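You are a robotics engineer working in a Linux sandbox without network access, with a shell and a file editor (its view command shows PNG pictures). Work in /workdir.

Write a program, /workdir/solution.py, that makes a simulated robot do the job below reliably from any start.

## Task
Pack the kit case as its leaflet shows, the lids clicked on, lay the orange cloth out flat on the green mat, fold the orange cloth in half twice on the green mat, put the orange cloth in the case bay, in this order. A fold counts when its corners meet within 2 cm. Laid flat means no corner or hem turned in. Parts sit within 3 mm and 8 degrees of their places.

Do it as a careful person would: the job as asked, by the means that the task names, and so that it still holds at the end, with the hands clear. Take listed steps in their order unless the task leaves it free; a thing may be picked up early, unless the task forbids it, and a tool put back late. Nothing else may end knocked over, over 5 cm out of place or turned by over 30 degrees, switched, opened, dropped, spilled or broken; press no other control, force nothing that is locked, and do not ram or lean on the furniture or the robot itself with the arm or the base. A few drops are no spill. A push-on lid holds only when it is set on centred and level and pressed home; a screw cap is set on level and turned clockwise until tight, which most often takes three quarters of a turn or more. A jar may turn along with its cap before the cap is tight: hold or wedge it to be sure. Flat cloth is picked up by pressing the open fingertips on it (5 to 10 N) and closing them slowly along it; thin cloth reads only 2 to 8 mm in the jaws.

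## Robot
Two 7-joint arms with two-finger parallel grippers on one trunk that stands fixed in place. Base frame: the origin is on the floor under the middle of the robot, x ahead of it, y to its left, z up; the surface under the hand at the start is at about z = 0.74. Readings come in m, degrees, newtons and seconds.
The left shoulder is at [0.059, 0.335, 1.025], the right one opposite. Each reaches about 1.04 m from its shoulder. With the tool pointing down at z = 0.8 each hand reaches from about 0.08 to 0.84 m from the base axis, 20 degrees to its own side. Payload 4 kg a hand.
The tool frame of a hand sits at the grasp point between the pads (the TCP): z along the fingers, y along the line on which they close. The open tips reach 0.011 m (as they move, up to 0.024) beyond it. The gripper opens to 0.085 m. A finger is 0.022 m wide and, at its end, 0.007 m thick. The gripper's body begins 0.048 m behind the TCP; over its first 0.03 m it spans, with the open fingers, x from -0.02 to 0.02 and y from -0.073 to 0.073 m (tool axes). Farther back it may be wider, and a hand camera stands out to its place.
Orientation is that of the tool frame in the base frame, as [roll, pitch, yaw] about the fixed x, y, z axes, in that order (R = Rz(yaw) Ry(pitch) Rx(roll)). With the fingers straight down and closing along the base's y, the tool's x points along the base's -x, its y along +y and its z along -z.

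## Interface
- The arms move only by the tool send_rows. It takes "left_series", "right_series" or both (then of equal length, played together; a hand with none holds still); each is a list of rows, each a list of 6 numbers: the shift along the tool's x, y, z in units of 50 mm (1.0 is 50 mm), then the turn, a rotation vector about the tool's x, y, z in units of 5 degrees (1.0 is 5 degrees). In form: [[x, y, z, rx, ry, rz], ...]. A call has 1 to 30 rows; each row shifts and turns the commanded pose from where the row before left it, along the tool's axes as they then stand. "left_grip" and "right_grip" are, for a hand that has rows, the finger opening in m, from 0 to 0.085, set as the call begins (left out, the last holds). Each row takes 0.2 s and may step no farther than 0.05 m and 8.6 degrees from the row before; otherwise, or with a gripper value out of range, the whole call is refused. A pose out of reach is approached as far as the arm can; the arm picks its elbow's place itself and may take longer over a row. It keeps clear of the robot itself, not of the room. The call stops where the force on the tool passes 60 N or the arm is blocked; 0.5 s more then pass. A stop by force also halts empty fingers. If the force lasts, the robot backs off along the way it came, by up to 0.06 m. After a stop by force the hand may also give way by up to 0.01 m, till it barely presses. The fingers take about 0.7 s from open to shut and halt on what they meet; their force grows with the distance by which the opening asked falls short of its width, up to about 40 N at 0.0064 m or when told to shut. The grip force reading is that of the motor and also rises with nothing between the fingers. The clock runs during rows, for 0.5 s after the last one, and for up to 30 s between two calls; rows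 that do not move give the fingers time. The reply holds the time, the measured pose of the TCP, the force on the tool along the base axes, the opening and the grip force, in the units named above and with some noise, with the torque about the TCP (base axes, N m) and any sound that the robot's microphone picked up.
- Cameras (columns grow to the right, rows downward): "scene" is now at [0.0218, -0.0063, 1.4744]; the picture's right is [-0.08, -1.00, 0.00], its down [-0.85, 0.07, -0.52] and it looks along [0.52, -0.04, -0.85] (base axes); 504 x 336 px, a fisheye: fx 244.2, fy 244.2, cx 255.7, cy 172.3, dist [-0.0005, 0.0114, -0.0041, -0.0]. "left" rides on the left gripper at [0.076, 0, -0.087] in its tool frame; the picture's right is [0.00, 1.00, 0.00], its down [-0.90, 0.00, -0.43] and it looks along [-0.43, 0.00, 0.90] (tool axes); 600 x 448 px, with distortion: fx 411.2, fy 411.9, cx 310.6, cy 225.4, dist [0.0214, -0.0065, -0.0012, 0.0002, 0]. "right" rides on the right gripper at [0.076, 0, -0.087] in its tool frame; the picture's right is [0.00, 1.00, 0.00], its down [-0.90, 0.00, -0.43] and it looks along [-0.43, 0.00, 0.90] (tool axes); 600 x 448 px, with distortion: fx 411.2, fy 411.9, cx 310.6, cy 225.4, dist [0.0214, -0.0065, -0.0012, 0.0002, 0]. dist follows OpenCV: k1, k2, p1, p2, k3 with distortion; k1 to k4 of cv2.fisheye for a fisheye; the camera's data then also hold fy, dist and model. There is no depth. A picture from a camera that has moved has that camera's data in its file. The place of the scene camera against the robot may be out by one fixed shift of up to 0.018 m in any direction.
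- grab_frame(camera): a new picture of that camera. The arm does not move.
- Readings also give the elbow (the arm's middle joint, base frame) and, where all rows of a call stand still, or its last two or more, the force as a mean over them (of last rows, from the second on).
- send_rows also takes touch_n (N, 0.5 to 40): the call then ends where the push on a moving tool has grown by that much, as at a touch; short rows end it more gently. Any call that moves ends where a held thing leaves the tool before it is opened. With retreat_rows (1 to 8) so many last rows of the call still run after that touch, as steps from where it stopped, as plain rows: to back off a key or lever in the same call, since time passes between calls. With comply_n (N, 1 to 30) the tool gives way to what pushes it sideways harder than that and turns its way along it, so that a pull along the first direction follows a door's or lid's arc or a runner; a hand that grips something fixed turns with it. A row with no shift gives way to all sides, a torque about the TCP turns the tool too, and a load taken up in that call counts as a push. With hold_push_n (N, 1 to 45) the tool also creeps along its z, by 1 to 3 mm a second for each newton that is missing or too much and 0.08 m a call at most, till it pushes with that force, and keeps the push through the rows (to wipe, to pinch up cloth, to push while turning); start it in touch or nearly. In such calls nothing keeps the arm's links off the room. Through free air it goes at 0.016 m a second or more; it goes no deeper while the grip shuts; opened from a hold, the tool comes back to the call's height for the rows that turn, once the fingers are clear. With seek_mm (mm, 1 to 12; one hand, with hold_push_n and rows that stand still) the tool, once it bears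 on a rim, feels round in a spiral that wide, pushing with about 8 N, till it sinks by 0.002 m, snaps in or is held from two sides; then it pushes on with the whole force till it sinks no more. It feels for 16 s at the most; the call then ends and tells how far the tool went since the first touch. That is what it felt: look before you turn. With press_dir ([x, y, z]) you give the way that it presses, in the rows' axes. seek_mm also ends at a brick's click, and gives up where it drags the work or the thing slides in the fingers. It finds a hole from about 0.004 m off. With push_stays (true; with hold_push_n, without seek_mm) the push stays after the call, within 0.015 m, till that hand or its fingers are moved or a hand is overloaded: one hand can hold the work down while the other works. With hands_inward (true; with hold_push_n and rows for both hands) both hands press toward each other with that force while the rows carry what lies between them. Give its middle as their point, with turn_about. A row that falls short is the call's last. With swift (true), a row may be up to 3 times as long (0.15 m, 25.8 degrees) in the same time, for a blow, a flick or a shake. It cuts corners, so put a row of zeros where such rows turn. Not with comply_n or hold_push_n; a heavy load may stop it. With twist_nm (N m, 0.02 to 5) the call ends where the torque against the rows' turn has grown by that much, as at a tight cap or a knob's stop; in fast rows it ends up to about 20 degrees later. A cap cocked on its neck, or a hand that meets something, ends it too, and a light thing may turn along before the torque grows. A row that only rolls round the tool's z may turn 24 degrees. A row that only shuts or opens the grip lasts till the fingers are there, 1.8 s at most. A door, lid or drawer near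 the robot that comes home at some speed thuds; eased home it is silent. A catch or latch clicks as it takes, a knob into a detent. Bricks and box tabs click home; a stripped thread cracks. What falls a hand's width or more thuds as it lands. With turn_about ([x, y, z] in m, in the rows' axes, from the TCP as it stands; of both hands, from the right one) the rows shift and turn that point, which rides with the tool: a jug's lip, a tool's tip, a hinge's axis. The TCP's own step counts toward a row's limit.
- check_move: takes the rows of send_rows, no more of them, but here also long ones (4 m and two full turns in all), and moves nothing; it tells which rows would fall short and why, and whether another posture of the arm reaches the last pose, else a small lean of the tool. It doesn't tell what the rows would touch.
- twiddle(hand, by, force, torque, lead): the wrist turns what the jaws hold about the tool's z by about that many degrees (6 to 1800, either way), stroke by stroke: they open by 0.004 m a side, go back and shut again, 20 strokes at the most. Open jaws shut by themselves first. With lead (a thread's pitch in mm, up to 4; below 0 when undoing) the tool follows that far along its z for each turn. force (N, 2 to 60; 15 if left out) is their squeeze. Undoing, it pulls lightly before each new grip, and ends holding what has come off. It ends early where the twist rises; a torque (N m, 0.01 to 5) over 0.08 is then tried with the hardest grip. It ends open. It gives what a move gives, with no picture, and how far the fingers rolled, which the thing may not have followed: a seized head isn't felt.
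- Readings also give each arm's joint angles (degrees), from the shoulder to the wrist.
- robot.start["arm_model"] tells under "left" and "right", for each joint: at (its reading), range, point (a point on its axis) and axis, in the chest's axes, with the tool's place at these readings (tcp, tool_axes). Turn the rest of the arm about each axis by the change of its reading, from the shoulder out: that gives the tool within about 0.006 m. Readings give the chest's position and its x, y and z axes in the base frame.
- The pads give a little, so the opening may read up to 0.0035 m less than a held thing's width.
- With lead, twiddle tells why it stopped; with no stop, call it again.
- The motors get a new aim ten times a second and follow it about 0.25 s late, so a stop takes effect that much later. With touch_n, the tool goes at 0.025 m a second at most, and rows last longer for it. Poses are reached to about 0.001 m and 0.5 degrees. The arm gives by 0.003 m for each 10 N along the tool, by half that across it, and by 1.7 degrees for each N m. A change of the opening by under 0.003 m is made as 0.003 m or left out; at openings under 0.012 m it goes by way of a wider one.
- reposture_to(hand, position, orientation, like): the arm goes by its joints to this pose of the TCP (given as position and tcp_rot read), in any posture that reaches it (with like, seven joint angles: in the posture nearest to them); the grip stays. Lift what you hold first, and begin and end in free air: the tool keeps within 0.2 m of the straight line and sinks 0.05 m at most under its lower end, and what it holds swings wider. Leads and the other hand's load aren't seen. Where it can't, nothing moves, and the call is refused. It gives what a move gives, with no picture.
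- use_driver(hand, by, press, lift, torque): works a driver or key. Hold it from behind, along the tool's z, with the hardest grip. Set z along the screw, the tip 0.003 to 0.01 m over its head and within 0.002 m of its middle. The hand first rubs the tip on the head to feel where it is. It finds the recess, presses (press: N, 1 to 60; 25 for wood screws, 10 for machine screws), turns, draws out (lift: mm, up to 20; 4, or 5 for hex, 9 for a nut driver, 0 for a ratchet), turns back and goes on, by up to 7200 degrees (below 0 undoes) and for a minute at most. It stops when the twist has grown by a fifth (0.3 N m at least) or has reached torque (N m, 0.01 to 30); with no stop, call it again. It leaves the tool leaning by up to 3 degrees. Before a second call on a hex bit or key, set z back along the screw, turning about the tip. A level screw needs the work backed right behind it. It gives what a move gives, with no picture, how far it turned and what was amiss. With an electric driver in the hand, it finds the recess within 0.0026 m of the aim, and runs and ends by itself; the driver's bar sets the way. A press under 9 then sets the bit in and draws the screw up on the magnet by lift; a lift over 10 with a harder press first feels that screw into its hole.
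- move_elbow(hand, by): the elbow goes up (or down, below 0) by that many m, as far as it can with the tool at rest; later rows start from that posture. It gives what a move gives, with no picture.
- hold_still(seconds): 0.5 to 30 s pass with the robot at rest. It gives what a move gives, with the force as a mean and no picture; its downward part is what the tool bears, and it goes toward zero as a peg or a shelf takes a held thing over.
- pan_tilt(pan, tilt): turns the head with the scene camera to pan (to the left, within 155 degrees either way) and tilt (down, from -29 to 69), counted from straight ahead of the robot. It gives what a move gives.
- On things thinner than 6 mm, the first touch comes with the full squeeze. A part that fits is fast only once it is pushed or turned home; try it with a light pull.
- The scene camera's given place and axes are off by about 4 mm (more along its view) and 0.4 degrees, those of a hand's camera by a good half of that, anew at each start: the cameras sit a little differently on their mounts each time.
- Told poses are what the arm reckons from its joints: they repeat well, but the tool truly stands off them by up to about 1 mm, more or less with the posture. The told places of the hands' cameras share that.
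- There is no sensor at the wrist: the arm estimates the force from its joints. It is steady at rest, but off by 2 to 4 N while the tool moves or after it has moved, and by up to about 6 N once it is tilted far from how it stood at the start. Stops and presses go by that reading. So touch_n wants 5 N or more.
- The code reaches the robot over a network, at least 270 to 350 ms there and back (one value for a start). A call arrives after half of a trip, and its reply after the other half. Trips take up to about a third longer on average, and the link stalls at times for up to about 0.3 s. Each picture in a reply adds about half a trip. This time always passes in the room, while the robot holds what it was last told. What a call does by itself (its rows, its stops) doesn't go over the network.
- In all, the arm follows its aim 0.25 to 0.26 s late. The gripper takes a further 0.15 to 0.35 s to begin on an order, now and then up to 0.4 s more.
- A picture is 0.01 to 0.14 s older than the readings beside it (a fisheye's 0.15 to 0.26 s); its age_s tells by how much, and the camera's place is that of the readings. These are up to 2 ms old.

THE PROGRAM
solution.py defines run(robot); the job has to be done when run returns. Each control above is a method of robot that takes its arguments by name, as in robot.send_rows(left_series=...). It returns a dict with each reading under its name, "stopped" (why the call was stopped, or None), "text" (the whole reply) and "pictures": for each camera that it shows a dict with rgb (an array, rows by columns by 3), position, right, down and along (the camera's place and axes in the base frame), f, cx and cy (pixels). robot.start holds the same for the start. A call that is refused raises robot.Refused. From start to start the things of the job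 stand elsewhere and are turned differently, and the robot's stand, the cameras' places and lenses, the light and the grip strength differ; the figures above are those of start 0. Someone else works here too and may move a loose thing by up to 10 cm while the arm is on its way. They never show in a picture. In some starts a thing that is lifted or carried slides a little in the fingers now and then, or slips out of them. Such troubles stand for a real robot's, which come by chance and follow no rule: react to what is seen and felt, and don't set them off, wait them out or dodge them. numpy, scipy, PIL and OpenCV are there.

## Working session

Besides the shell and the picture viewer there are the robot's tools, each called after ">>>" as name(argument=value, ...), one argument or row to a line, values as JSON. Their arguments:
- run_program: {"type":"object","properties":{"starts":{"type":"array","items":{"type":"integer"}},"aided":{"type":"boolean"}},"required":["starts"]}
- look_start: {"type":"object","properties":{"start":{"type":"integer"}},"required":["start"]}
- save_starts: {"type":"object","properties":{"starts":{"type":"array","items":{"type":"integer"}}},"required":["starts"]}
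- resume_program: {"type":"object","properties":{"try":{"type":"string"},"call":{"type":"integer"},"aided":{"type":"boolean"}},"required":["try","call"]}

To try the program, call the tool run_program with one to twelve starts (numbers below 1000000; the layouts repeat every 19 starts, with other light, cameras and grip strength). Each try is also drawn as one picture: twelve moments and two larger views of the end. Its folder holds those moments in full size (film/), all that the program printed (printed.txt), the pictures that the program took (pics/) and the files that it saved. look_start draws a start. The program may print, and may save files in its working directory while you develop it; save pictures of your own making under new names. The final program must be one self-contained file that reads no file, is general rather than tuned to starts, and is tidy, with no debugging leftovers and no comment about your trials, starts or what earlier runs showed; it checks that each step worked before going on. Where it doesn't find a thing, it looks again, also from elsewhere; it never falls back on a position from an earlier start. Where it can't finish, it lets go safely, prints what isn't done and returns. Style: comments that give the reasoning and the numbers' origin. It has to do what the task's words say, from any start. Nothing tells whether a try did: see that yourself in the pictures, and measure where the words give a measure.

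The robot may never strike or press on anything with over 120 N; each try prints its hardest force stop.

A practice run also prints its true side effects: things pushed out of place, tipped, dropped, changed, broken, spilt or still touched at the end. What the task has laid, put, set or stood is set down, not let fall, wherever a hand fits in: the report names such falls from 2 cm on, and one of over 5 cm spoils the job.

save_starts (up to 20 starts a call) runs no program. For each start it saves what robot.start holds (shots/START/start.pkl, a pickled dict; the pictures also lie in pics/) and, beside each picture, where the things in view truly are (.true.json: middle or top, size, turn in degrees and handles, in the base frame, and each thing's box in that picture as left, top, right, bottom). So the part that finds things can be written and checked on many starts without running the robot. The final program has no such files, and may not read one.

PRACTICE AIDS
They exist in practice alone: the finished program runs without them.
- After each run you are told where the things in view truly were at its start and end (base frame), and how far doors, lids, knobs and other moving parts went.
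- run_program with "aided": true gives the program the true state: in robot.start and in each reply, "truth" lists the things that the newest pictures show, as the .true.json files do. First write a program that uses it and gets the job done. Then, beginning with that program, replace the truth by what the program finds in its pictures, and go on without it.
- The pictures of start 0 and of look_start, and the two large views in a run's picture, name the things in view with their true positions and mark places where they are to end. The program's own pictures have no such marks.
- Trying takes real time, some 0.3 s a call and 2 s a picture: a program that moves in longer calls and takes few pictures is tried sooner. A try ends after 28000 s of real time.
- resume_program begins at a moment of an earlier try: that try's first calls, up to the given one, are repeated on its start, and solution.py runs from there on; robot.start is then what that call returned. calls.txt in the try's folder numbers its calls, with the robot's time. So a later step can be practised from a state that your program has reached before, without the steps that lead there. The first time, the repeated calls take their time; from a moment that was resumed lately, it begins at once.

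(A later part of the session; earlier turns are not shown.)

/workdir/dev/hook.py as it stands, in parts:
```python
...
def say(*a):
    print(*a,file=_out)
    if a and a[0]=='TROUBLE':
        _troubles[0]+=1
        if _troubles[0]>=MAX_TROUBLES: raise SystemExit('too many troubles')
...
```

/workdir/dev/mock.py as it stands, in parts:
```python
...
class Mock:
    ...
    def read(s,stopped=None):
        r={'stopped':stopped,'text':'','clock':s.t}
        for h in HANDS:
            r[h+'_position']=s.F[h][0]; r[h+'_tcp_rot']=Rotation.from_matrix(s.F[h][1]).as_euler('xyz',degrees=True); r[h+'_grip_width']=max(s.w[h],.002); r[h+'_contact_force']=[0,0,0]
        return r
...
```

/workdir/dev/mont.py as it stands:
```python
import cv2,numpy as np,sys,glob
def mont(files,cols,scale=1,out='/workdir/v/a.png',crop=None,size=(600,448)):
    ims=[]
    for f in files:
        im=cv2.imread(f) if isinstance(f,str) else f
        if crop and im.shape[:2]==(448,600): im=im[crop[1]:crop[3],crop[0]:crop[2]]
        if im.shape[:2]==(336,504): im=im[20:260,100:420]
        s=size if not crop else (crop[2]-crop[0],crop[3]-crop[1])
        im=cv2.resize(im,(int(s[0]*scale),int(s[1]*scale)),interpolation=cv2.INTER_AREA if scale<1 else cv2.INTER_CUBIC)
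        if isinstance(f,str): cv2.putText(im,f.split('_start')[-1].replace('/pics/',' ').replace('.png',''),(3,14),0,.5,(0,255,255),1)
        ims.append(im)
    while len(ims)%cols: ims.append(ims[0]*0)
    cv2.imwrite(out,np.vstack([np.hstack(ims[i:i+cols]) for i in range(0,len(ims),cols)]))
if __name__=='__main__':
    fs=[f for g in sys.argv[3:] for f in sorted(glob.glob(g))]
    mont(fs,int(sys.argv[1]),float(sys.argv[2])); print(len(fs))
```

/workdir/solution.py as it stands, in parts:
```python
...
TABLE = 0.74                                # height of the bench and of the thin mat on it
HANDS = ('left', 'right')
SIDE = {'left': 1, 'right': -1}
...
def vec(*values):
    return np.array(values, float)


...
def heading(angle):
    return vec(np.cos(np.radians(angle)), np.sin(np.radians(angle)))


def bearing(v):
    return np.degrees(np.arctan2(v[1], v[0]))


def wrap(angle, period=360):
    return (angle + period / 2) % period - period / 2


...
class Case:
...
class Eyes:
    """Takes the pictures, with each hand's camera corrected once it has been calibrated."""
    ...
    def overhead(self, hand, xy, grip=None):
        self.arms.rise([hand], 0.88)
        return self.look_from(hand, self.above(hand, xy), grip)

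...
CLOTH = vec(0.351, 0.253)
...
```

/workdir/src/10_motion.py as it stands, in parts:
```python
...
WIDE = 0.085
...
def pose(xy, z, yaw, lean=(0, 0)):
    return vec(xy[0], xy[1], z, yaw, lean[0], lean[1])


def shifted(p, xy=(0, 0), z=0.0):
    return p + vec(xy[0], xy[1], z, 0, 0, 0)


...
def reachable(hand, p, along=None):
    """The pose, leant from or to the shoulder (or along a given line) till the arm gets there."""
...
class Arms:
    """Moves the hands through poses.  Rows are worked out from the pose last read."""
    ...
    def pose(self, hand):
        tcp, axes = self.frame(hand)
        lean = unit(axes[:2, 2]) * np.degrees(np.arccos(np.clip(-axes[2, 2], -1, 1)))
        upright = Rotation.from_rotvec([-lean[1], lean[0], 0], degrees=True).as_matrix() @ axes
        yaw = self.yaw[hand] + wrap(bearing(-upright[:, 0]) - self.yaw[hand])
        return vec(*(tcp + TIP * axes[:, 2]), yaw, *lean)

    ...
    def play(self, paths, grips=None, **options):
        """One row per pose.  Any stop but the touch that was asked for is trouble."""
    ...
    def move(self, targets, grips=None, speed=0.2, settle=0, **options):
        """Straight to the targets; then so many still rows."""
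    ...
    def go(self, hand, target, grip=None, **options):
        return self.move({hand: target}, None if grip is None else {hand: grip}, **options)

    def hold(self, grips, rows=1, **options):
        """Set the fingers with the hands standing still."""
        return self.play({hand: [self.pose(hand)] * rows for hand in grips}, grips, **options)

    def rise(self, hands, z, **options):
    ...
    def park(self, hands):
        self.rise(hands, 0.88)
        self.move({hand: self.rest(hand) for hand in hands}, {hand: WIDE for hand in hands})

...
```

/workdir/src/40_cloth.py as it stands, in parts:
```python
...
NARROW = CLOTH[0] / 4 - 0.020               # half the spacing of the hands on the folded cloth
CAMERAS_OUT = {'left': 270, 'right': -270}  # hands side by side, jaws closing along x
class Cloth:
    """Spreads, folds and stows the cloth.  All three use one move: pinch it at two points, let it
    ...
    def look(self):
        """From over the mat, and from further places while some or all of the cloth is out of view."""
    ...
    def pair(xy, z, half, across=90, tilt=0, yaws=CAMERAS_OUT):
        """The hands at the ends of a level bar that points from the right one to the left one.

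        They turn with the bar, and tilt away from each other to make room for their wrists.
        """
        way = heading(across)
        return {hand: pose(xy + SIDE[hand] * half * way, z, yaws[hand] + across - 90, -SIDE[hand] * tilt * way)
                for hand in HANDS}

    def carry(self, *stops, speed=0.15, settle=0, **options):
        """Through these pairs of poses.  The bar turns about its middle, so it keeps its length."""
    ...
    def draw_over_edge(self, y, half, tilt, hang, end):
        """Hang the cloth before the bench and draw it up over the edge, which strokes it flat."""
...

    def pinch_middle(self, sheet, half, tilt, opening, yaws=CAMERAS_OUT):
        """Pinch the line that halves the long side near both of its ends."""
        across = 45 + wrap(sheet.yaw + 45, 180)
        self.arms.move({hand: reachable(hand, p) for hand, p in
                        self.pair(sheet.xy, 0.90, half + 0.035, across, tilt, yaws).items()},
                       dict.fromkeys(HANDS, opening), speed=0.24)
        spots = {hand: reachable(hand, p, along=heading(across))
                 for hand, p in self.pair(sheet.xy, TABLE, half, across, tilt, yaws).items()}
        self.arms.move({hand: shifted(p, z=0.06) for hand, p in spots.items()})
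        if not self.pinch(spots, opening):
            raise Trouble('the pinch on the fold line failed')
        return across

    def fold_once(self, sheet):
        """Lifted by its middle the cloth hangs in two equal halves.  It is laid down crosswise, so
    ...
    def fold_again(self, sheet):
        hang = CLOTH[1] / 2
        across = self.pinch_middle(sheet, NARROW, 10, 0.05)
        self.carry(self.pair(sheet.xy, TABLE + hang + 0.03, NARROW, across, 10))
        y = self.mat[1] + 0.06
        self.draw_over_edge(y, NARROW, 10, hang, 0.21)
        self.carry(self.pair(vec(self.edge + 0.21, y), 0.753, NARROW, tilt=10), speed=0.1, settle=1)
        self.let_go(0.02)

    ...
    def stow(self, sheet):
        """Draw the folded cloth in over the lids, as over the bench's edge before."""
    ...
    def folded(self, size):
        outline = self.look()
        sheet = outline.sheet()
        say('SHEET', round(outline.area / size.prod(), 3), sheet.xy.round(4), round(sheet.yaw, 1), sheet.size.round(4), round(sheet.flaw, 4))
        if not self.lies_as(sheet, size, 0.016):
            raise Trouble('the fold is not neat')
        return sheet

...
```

View /workdir/v/a.png

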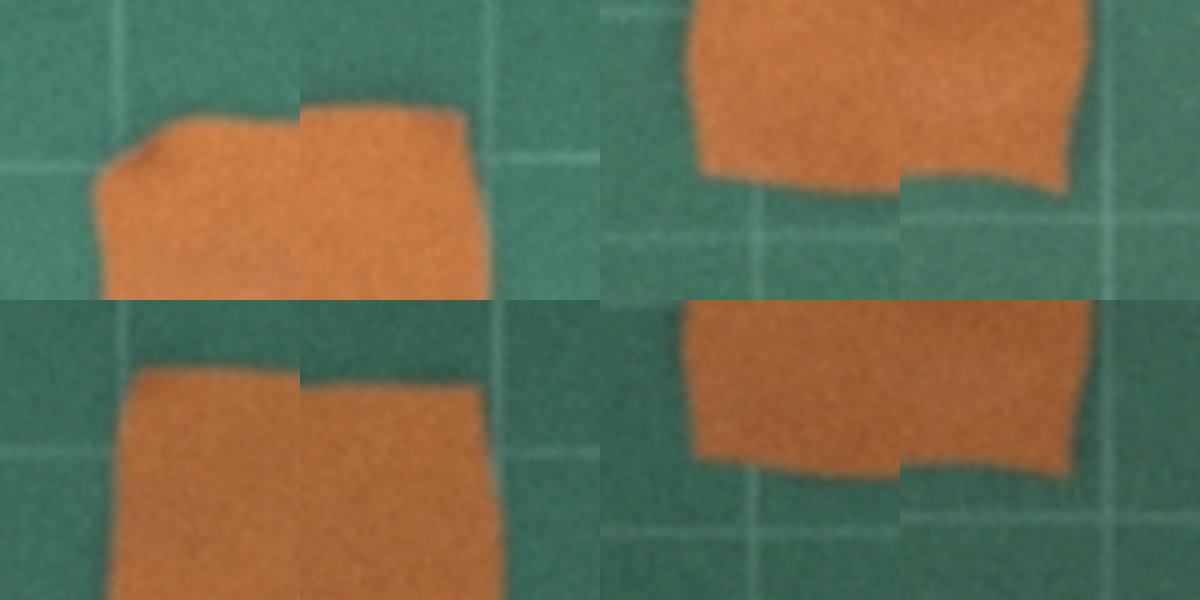

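```bash
cd /workdir
python3 - <<'E'
s=open('src/10_motion.py').read()
s=s.replace('''        """Set the fingers with the hands standing still."""
        return self.play({hand: [self.pose(hand)] * rows for hand in grips}, grips, **options)
''','''        """Set the fingers with the hands standing still.  A gripper may be late to begin, so wait
        till each has reached its opening or squeezes something.
        """
        for order in (grips, None, None, None):
            self.play({hand: [self.pose(hand)] * rows for hand in grips}, order, **options)
            if all(abs(self.width(hand) - width) < 0.002 or self.readings[hand + '_finger_force'] > 8
                   for hand, width in grips.items()):
                break
''')
open('src/10_motion.py','w').write(s)
s=open('src/40_cloth.py').read()
s=s.replace('''    def pinch_middle(self, sheet, half, tilt, opening, yaws=CAMERAS_OUT):
        """Pinch the line that halves the long side near both of its ends."""
        across = 45 + wrap(sheet.yaw + 45, 180)
        self.arms.move({hand: reachable(hand, p) for hand, p in
                        self.pair(sheet.xy, 0.90, half + 0.035, across, tilt, yaws).items()},
                       dict.fromkeys(HANDS, opening), speed=0.24)
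        spots = {hand: reachable(hand, p, along=heading(across))
                 for hand, p in self.pair(sheet.xy, TABLE, half, across, tilt, yaws).items()}
''','''    def pinch_middle(self, sheet, half, tilt, opening, yaws=CAMERAS_OUT, shift=0.0):
        """Pinch the line that halves the long side near both of its ends."""
        across = 45 + wrap(sheet.yaw + 45, 180)
        xy = sheet.xy + shift * heading(across)
        self.arms.move({hand: reachable(hand, p) for hand, p in
                        self.pair(xy, 0.90, half + 0.035, across, tilt, yaws).items()},
                       dict.fromkeys(HANDS, opening), speed=0.24)
        spots = {hand: reachable(hand, p, along=heading(across))
                 for hand, p in self.pair(xy, TABLE, half, across, tilt, yaws).items()}
''')
s=s.replace("        return {hand: pose(xy + SIDE[hand] * half * way, z, yaws[hand] + across - 90, -SIDE[hand] * tilt * way)\n                for hand in HANDS}",
"        return {hand: pose(xy + SIDE[hand] * half * way, z, yaws[hand] + across - 90, -SIDE[hand] * lean * way)\n                for hand, lean in zip(HANDS, np.broadcast_to(tilt, 2))}")
s=s.replace('''        across = self.pinch_middle(sheet, NARROW, 10, 0.05)
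        self.carry(self.pair(sheet.xy, TABLE + hang + 0.03, NARROW, across, 10))
        y = self.mat[1] + 0.06
        self.draw_over_edge(y, NARROW, 10, hang, 0.21)
        self.carry(self.pair(vec(self.edge + 0.21, y), 0.753, NARROW, tilt=10), speed=0.1, settle=1)
''','''        half, tilt = 0.063, (20, 0)
        across = self.pinch_middle(sheet, half, tilt, 0.05, shift=0.003)
        self.carry(self.pair(sheet.xy, TABLE + hang + 0.03, half, across, tilt))
        y = self.mat[1] + 0.06
        self.draw_over_edge(y, half, 10, hang, 0.21)
        self.carry(self.pair(vec(self.edge + 0.21, y), 0.753, half, tilt=10), speed=0.1, settle=1)
''')
open('src/40_cloth.py','w').write(s)
E
grep -n "arms.hold" src/30_kit.py | head; grep -E "^34[0-4] " runs/031_start20/calls.txt
cat > dev/pre.py <<'E'
def setup(robot,mat,fix=None):
    arms=Arms(robot); eyes=Eyes(arms); arms.yaw={h:180.*SIDE[h] for h in HANDS}
    for h in HANDS: arms.yaw[h]=arms.pose(h)[3]
    if fix is not None: eyes.fix['right']=vec(*fix)
    return arms,eyes,Cloth(arms,eyes,vec(*mat),Case(vec(*mat)+(.06,.365),0))
def corners(eyes,tag='',cam='scene'):
    eyes.look(cam); C=vec(*TRUTH['orange cloth']['own_corners']); say('NOTE',tag,' '.join('%.0f,%.0f,%.0f'%tuple((p-(0,0,.74))*1000) for p in C)); return C
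FIX20=[-0.00016589,0.00169048,0.00128623,-0.00177518,0.00647707,0.00168987]
E
cat > dev/y6.py <<'E'
def run(robot):
    arms,eyes,c=setup(robot,(.635,-.165),FIX20)
    C=corners(eyes,'start'); mid=C[:,:2].mean(0)
    def press(h,k,d,side,force,rows):
        xy=C[k,:2]; inward=bearing(np.sign(mid-xy)); p=reachable(h,pose(xy+d*heading(inward)+side*heading(inward+90),TABLE+.03,CAMERAS_OUT[h]+inward))
        arms.go(h,p,0.0); arms.go(h,shifted(p,z=-.024),speed=.1); arms.play({h:[arms.pose(h)]*rows},hold_push_n=force); arms.go(h,shifted(p,z=.02),speed=.1)
        return corners(eyes,f'c{k} d{d} s{side} f{force} r{rows}',h)
    arms.go('right',pose(C[1,:2],.85,-225),0.0)
    for a in((.006,0,25,10),(.025,0,25,10),(.016,.012,25,10),(.016,-.012,25,10),(.012,0,40,20)): C=press('right',1,*a)
    for a in((.030,0,40,6),(.018,0,40,6),(.006,0,40,6)): C=press('right',2,*a)
    sheet=c.look().sheet(); c.fold_once(sheet)
    try:
        c.fold_again(c.folded(vec(CLOTH[1], CLOTH[0] / 2))); c.stow(c.folded(CLOTH / 2))
    except Trouble as t: say('END TROUBLE',t); return
    arms.park(['right']); eyes.overhead('left',c.case.xy,WIDE); say('BAY')
E
cat src/*.py dev/hook.py dev/pre.py dev/y6.py > solution.py
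```

```text
105:        arms.hold({PACKER: 2 * shape.radius - 0.009}, 2)
177:        self.arms.hold({PACKER: 2 * SHAPES[part[1]].radius + 0.012}, 2)
229:                    self.arms.hold({PACKER: 0.06}, 2)
340 694.2 s send_rows
341 695.5 s send_rows
342 699.6 s send_rows
343 699.9 s grab_frame
344 704.3 s send_rows
```

>>> resume_program(
  try="031_start20",
  call=342,
  aided=true,
)

```text
start 20: the program ran to its end; ended at 899 s after 101 calls; force stops 0; side effects: none; picture: runs/032_start20/film.png
truly, at the start (base frame, m): red parts pot middle [0.459, 0.237, 0.761], turned -97.0 degrees; yellow parts pot middle [0.521, 0.317, 0.761], turned -104.0 degrees; blue parts pot middle [0.539, -0.135, 0.761], turned 137.0 degrees; dark pusher middle [0.54, 0.172, 0.768], turned 139.0 degrees; red pot lid middle [0.592, 0.362, 0.748], turned -6.0 degrees; yellow pot lid middle [0.474, 0.123, 0.748], turned -111.0 degrees; blue pot lid middle [0.44, 0.338, 0.748], turned -35.0 degrees; orange cloth middle [0.678, -0.089, 0.762], its own corners [[0.574, -0.074, 0.741], [0.667, -0.186, 0.741], [0.689, -0.153, 0.741], [0.717, 0.017, 0.741]], 26% lying open; green mat top [0.635, -0.165, 0.74], turned -90.0 degrees; case bay top [0.721, 0.2, 0.746], turned -90.0 degrees; kit case middle [0.695, 0.2, 0.755], turned -90.0 degrees; black lock pack middle [0.595, 0.47, 0.748], turned -86.0 degrees; red lock pack middle [0.705, 0.47, 0.748], turned -93.0 degrees
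truly, at the end (base frame, m): red parts pot middle [0.607, 0.285, 0.767], turned -97.0 degrees; yellow parts pot middle [0.607, 0.224, 0.767], turned -172.0 degrees; blue parts pot middle [0.607, 0.164, 0.767], turned 56.0 degrees; dark pusher middle [0.606, 0.109, 0.774], turned 59.0 degrees; red pot lid middle [0.607, 0.285, 0.79], turned -6.0 degrees; yellow pot lid middle [0.607, 0.224, 0.79], turned -110.0 degrees; blue pot lid middle [0.607, 0.164, 0.79], turned -36.0 degrees; orange cloth middle [0.723, 0.181, 0.752], its own corners [[0.665, 0.099, 0.747], [0.668, 0.097, 0.748], [0.67, 0.092, 0.753], [0.681, 0.1, 0.747]], 25% lying open; green mat top [0.635, -0.165, 0.74], turned -90.0 degrees; case bay top [0.721, 0.2, 0.746], turned -90.0 degrees; kit case middle [0.695, 0.2, 0.755], turned -90.0 degrees; kit leaflet middle [0.935, 0.123, 0.873], turned -88.0 degrees; red lock pack middle [0.705, 0.47, 0.748], turned -93.0 degrees; black lock pack middle [0.595, 0.47, 0.748], turned -86.0 degrees
truly, parts that move: brown mailer right inner wall turns from 90 (shut) to 0 (open) degrees: 0 at the start, 0 to 0 on the way, 0 at the end; brown mailer right outer wall turns from 90 (shut) to 0 (open) degrees: -0 at the start, -0 to -0 on the way, -0 at the end; brown mailer right front ear turns from 90 (shut) to 0 (open) degrees: -0 at the start, -0 to -0 on the way, -0 at the end
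```

```bash
cd /workdir; python3 dev/cl.py 032_start20; P=runs/032_start20/pics; python3 dev/mont.py 4 0.58 $(ls $P/*right.png | tail -12 | sed -n '1p;3p;5p;8p;9p;10p;11p;12p') $(ls $P/*scene.png | tail -1) $(ls $P/*left.png | tail -1)
```

```text
    NOTE start 452,-28,1 445,-281,6 796,-285,7 799,-46,8
    NOTE c1 d0.006 s0 f25 r10 452,-28,1 446,-280,5 796,-285,7 799,-46,8
    NOTE c1 d0.025 s0 f25 r10 452,-28,1 445,-280,6 796,-285,7 799,-46,8
    NOTE c1 d0.016 s0.012 f25 r10 452,-28,1 446,-280,6 796,-285,7 799,-46,8
    NOTE c1 d0.016 s-0.012 f25 r10 452,-28,1 446,-280,5 796,-285,7 799,-46,8
    NOTE c1 d0.012 s0 f40 r20 452,-28,1 445,-280,4 796,-285,7 799,-46,8
    NOTE c2 d0.03 s0 f40 r6 453,-30,1 449,-282,4 798,-287,7 800,-44,8
    NOTE c2 d0.018 s0 f40 r6 454,-32,1 451,-284,4 802,-286,7 800,-42,8
    NOTE c2 d0.006 s0 f40 r6 455,-36,1 455,-288,4 808,-286,6 801,-41,8
    GRIP [0.0026, 0.0026]
59 809/1255 SHEET 1.038 [ 0.5674 -0.1009] 10.2 [0.2592 0.1779] 0.0078 | 712,-157,5 463,-206,1 459,-211,5 702,-161,14 0.51 0.754
    GRIP [0.0035, 0.0029]
76 849/1459 SHEET 1.023 [ 0.5484 -0.1098] -89.9 [0.1785 0.128 ] 0.0048 | 497,-198,1 491,-195,1 491,-200,6 515,-200,1 0.26 0.768
    GRIP [0.0058, 0.0032]
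100 899/1655 BAY | 665,99,7 668,97,8 670,92,13 681,100,7 0.25 0.773
9
```

View /workdir/v/a.png

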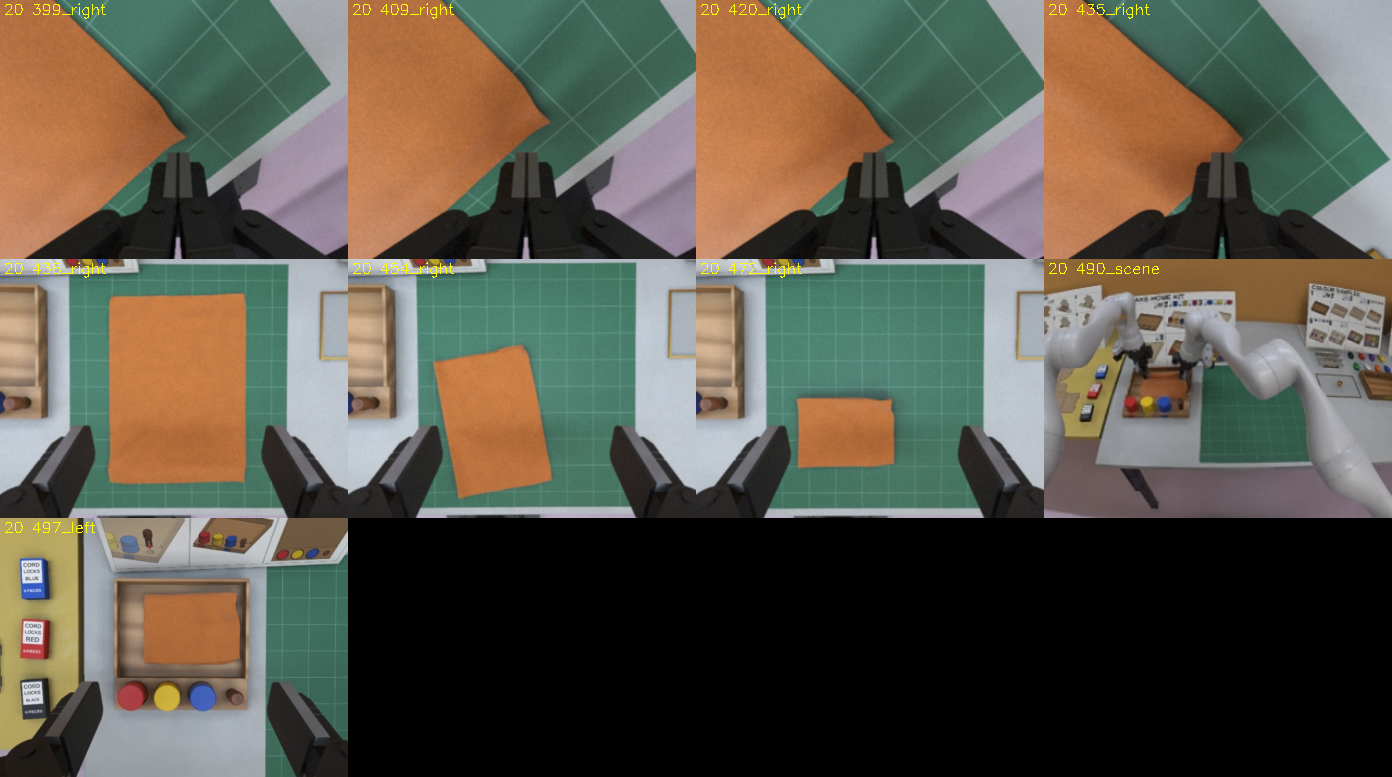

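```bash
cd /workdir; wc -l src/*.py dev/*.py
```

```text
    63 src/00_head.py
   168 src/10_motion.py
   247 src/20_vision.py
   200 src/25_things.py
    75 src/28_eyes.py
   233 src/30_kit.py
    89 src/35_outline.py
   361 src/40_cloth.py
    20 dev/cl.py
    19 dev/heaps.py
    32 dev/hook.py
    22 dev/kin.py
    64 dev/lib0.py
    49 dev/lib1.py
    28 dev/lib2.py
    42 dev/mock.py
    16 dev/mont.py
     8 dev/pre.py
    39 dev/t.py
    20 dev/t1.py
     6 dev/t10.py
    29 dev/t11.py
    11 dev/t12.py
    11 dev/t2.py
    19 dev/t3.py
    12 dev/t4.py
    21 dev/t5.py
    19 dev/t6.py
    12 dev/t7.py
    25 dev/t8.py
    24 dev/t9.py
    12 dev/vw.py
    40 dev/x0.py
    29 dev/x1.py
    12 dev/x10.py
    10 dev/x11.py
    12 dev/x12.py
     9 dev/x13.py
    19 dev/x14.py
    19 dev/x15.py
    14 dev/x16.py
    29 dev/x2.py
    25 dev/x3.py
    15 dev/x4.py
    30 dev/x5.py
    10 dev/x6.py
    20 dev/x7.py
    22 dev/x8.py
     9 dev/x9.py
    20 dev/y1.py
    51 dev/y2.py
    19 dev/y3.py
     8 dev/y4.py
    24 dev/y5.py
    15 dev/y6.py
  2457 total
```

```bash
cd /workdir; cat src/00_head.py src/10_motion.py
```

```text
"""Pack the kit case, then lay the cloth flat, fold it twice and stow it in the case's bay.

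Lengths are in metres, angles in degrees, all in the base frame.  The sizes of the things are
those of this kit and this cloth; where they are is always taken from the pictures.
"""
import contextlib
import functools
import itertools
from collections import namedtuple

import cv2
import numpy as np
from scipy.ndimage import gaussian_filter1d, maximum_filter1d
from scipy.optimize import least_squares
from scipy.spatial.transform import Rotation

TABLE = 0.74                                # height of the bench and of the thin mat on it
HANDS = ('left', 'right')
SIDE = {'left': 1, 'right': -1}


class Trouble(Exception):
    """A step did not go as meant; whoever catches this looks again and repeats it."""


def vec(*values):
    return np.array(values, float)


def norm(v):
    return np.linalg.norm(v, axis=-1)


def unit(v):
    return v / max(norm(v), 1e-9)


def heading(angle):
    return vec(np.cos(np.radians(angle)), np.sin(np.radians(angle)))


def bearing(v):
    return np.degrees(np.arctan2(v[1], v[0]))


def wrap(angle, period=360):
    return (angle + period / 2) % period - period / 2


def turned(points, angle):
    c, s = heading(angle)
    return np.asarray(points) @ np.array([[c, s], [-s, c]])


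def at_height(points, z):
    points = np.asarray(points, float)
    return np.concatenate([points, np.broadcast_to(z, points.shape[:-1])[..., None]], -1)


def circle(radius, count=36):
    return radius * heading(np.arange(count) * 360 / count).T


# ---------------------------------------------------------------------------------- motion
# A pose is (x, y, z, yaw, lean x, lean y).  x, y, z is the end of the shut fingers.  The hand
# camera stands out toward yaw + 180 and the jaws close along yaw + 90.  The lean tips the
# fingers from straight down toward that horizontal direction, by its length in degrees.

TIP = 0.024                                 # the shut fingertips beyond the TCP
WRIST = 0.3335                              # fingertips to wrist centre, from the arm model
ARM = 0.26, 0.715                           # shoulder to wrist: the elbow allows 0.23 to 0.735
SHOULDER = {hand: vec(0.059, 0.335 * SIDE[hand], 1.025) for hand in HANDS}
FINGERS_DOWN = np.diag([-1.0, 1.0, -1.0])
WIDE = 0.085
ROW_TIME = 0.2
ELBOW_UP = [0, 15, 0, 90, 0, 70, 0]         # the posture with every roll joint in mid-range


def pose(xy, z, yaw, lean=(0, 0)):
    return vec(xy[0], xy[1], z, yaw, lean[0], lean[1])


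def shifted(p, xy=(0, 0), z=0.0):
    return p + vec(xy[0], xy[1], z, 0, 0, 0)


def tool_frame(p):
    """The TCP's place and axes at a pose."""
    turn = Rotation.from_rotvec([p[5], -p[4], 0], degrees=True) \
        * Rotation.from_euler('z', p[3], degrees=True)
    axes = turn.as_matrix() @ FINGERS_DOWN
    return p[:3] - TIP * axes[:, 2], axes


def stretch_of(hand, p):
    return norm(p[:3] - WRIST * tool_frame(p)[1][:, 2] - SHOULDER[hand])


def reachable(hand, p, along=None):
    """The pose, leant from or to the shoulder (or along a given line) till the arm gets there."""
    p = p.copy()
    away = unit((p[:3] - SHOULDER[hand])[:2])
    if along is not None:
        away = along * np.sign(along @ away)
    for _ in range(100):
        stretch = stretch_of(hand, p)
        if ARM[0] <= stretch <= ARM[1]:
            break
        p[4:] += 0.5 * away * np.sign(stretch - ARM[1])
    return p


def yaw_room(hand, p):
    """Degrees left before the last joint ends, which it does with the camera under the forearm."""
    middle = 180 * SIDE[hand] + bearing(p[:3] - SHOULDER[hand])
    return 170 - abs(p[3] - middle)


def rows_between(a, b, speed):
    """How many rows a move takes at that speed and at 8 degrees a row, just under the limit."""
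    step = b - a
    travel = norm(step[:3]) + TIP * np.radians(norm(step[4:]))
    return max(travel / (speed * ROW_TIME), (abs(step[3]) + norm(step[4:])) / 8)


class Arms:
    """Moves the hands through poses.  Rows are worked out from the pose last read."""

    def __init__(self, robot):
        self.robot = robot
        self.readings = dict(robot.start)
        self.yaw = {hand: 0.0 for hand in HANDS}

    def frame(self, hand):
        turn = Rotation.from_euler('xyz', self.readings[hand + '_tcp_rot'], degrees=True)
        return vec(*self.readings[hand + '_position']), turn.as_matrix()

    def pose(self, hand):
        tcp, axes = self.frame(hand)
        lean = unit(axes[:2, 2]) * np.degrees(np.arccos(np.clip(-axes[2, 2], -1, 1)))
        upright = Rotation.from_rotvec([-lean[1], lean[0], 0], degrees=True).as_matrix() @ axes
        yaw = self.yaw[hand] + wrap(bearing(-upright[:, 0]) - self.yaw[hand])
        return vec(*(tcp + TIP * axes[:, 2]), yaw, *lean)

    def width(self, hand):
        return self.readings[hand + '_grip_width']

    def push(self, hand):
        return vec(*self.readings[hand + '_contact_force'])

    def call(self, control, **arguments):
        try:
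            reply = getattr(self.robot, control)(**arguments)
        except self.robot.Refused as refusal:
            raise Trouble(f'{control} was refused: {refusal}') from refusal
        self.readings.update(reply)
        return reply

    def play(self, paths, grips=None, **options):
        """One row per pose.  Any stop but the touch that was asked for is trouble."""
        series = {}
        for hand, path in paths.items():
            frames = [self.frame(hand)] + [tool_frame(p) for p in path]
            series[hand] = [
                [*(axes.T @ (next_tcp - tcp) / 0.05).round(6).tolist(),
                 *(Rotation.from_matrix(axes.T @ next_axes).as_rotvec(degrees=True) / 5)
                 .round(6).tolist()]
                for (tcp, axes), (next_tcp, next_axes) in zip(frames, frames[1:])]
        opening = {hand + '_grip': float(width) for hand, width in (grips or {}).items()}
        count = len(path)
        for first in range(0, count, 20):       # 20 rows turn less than half way round
            rows = {hand + '_series': series[hand][first:first + 20] for hand in paths}
            reply = self.call('send_rows', **rows, **opening, **options)
            opening = {}
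            for hand in paths:
                self.yaw[hand] = self.pose(hand)[3]
            if reply['stopped']:
                if 'seek_mm' in options or 'as much as was asked' in reply['stopped']:
                    return reply
                raise Trouble(reply['stopped'])
            if 'out of reach' in reply['text']:
                raise Trouble('a hand fell short of its pose')
        return reply

    def move(self, targets, grips=None, speed=0.2, settle=0, **options):
        """Straight to the targets; then so many still rows."""
        starts = {hand: self.pose(hand) for hand in targets}
        count = max(1, *(rows_between(starts[hand], targets[hand], speed) for hand in targets))
        shares = [*np.linspace(0, 1, int(np.ceil(count)) + 1)[1:], *[1] * settle]
        paths = {hand: [starts[hand] + share * (targets[hand] - starts[hand]) for share in shares]
                 for hand in targets}
        return self.play(paths, grips, **options)

    def go(self, hand, target, grip=None, **options):
        return self.move({hand: target}, None if grip is None else {hand: grip}, **options)

    def hold(self, grips, rows=1, **options):
        """Set the fingers with the hands standing still.  A gripper may be late to begin, so wait
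        till each has reached its opening or squeezes something.
        """
        for order in (grips, None, None, None):
            self.play({hand: [self.pose(hand)] * rows for hand in grips}, order, **options)
            if all(abs(self.width(hand) - width) < 0.002 or self.readings[hand + '_finger_force'] > 8
                   for hand, width in grips.items()):
                break

    def rise(self, hands, z, **options):
        """Straight up to a height, if not there yet."""
        poses = {hand: self.pose(hand) for hand in hands}
        targets = {hand: reachable(hand, shifted(p, z=z - p[2]))
                   for hand, p in poses.items() if p[2] < z - 0.002}
        if targets:
            self.move(targets, **options)

    @staticmethod
    def rest(hand):
        """Beside the work, high above it and out of the other arm's way."""
        return pose((0.40, 0.40 * SIDE[hand]), 1.0, 180 * SIDE[hand])

    def park(self, hands):
        self.rise(hands, 0.88)
        self.move({hand: self.rest(hand) for hand in hands}, {hand: WIDE for hand in hands})

    def unwind(self, hand):
        """To the resting pose by the joints, which also puts the elbow in its best place."""
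        tcp, _ = tool_frame(self.rest(hand))
        self.call('reposture_to', hand=hand, position=tcp.tolist(), orientation=[180, 0, 0],
                  like=ELBOW_UP)
        self.yaw[hand] = 180.0 * SIDE[hand]
```

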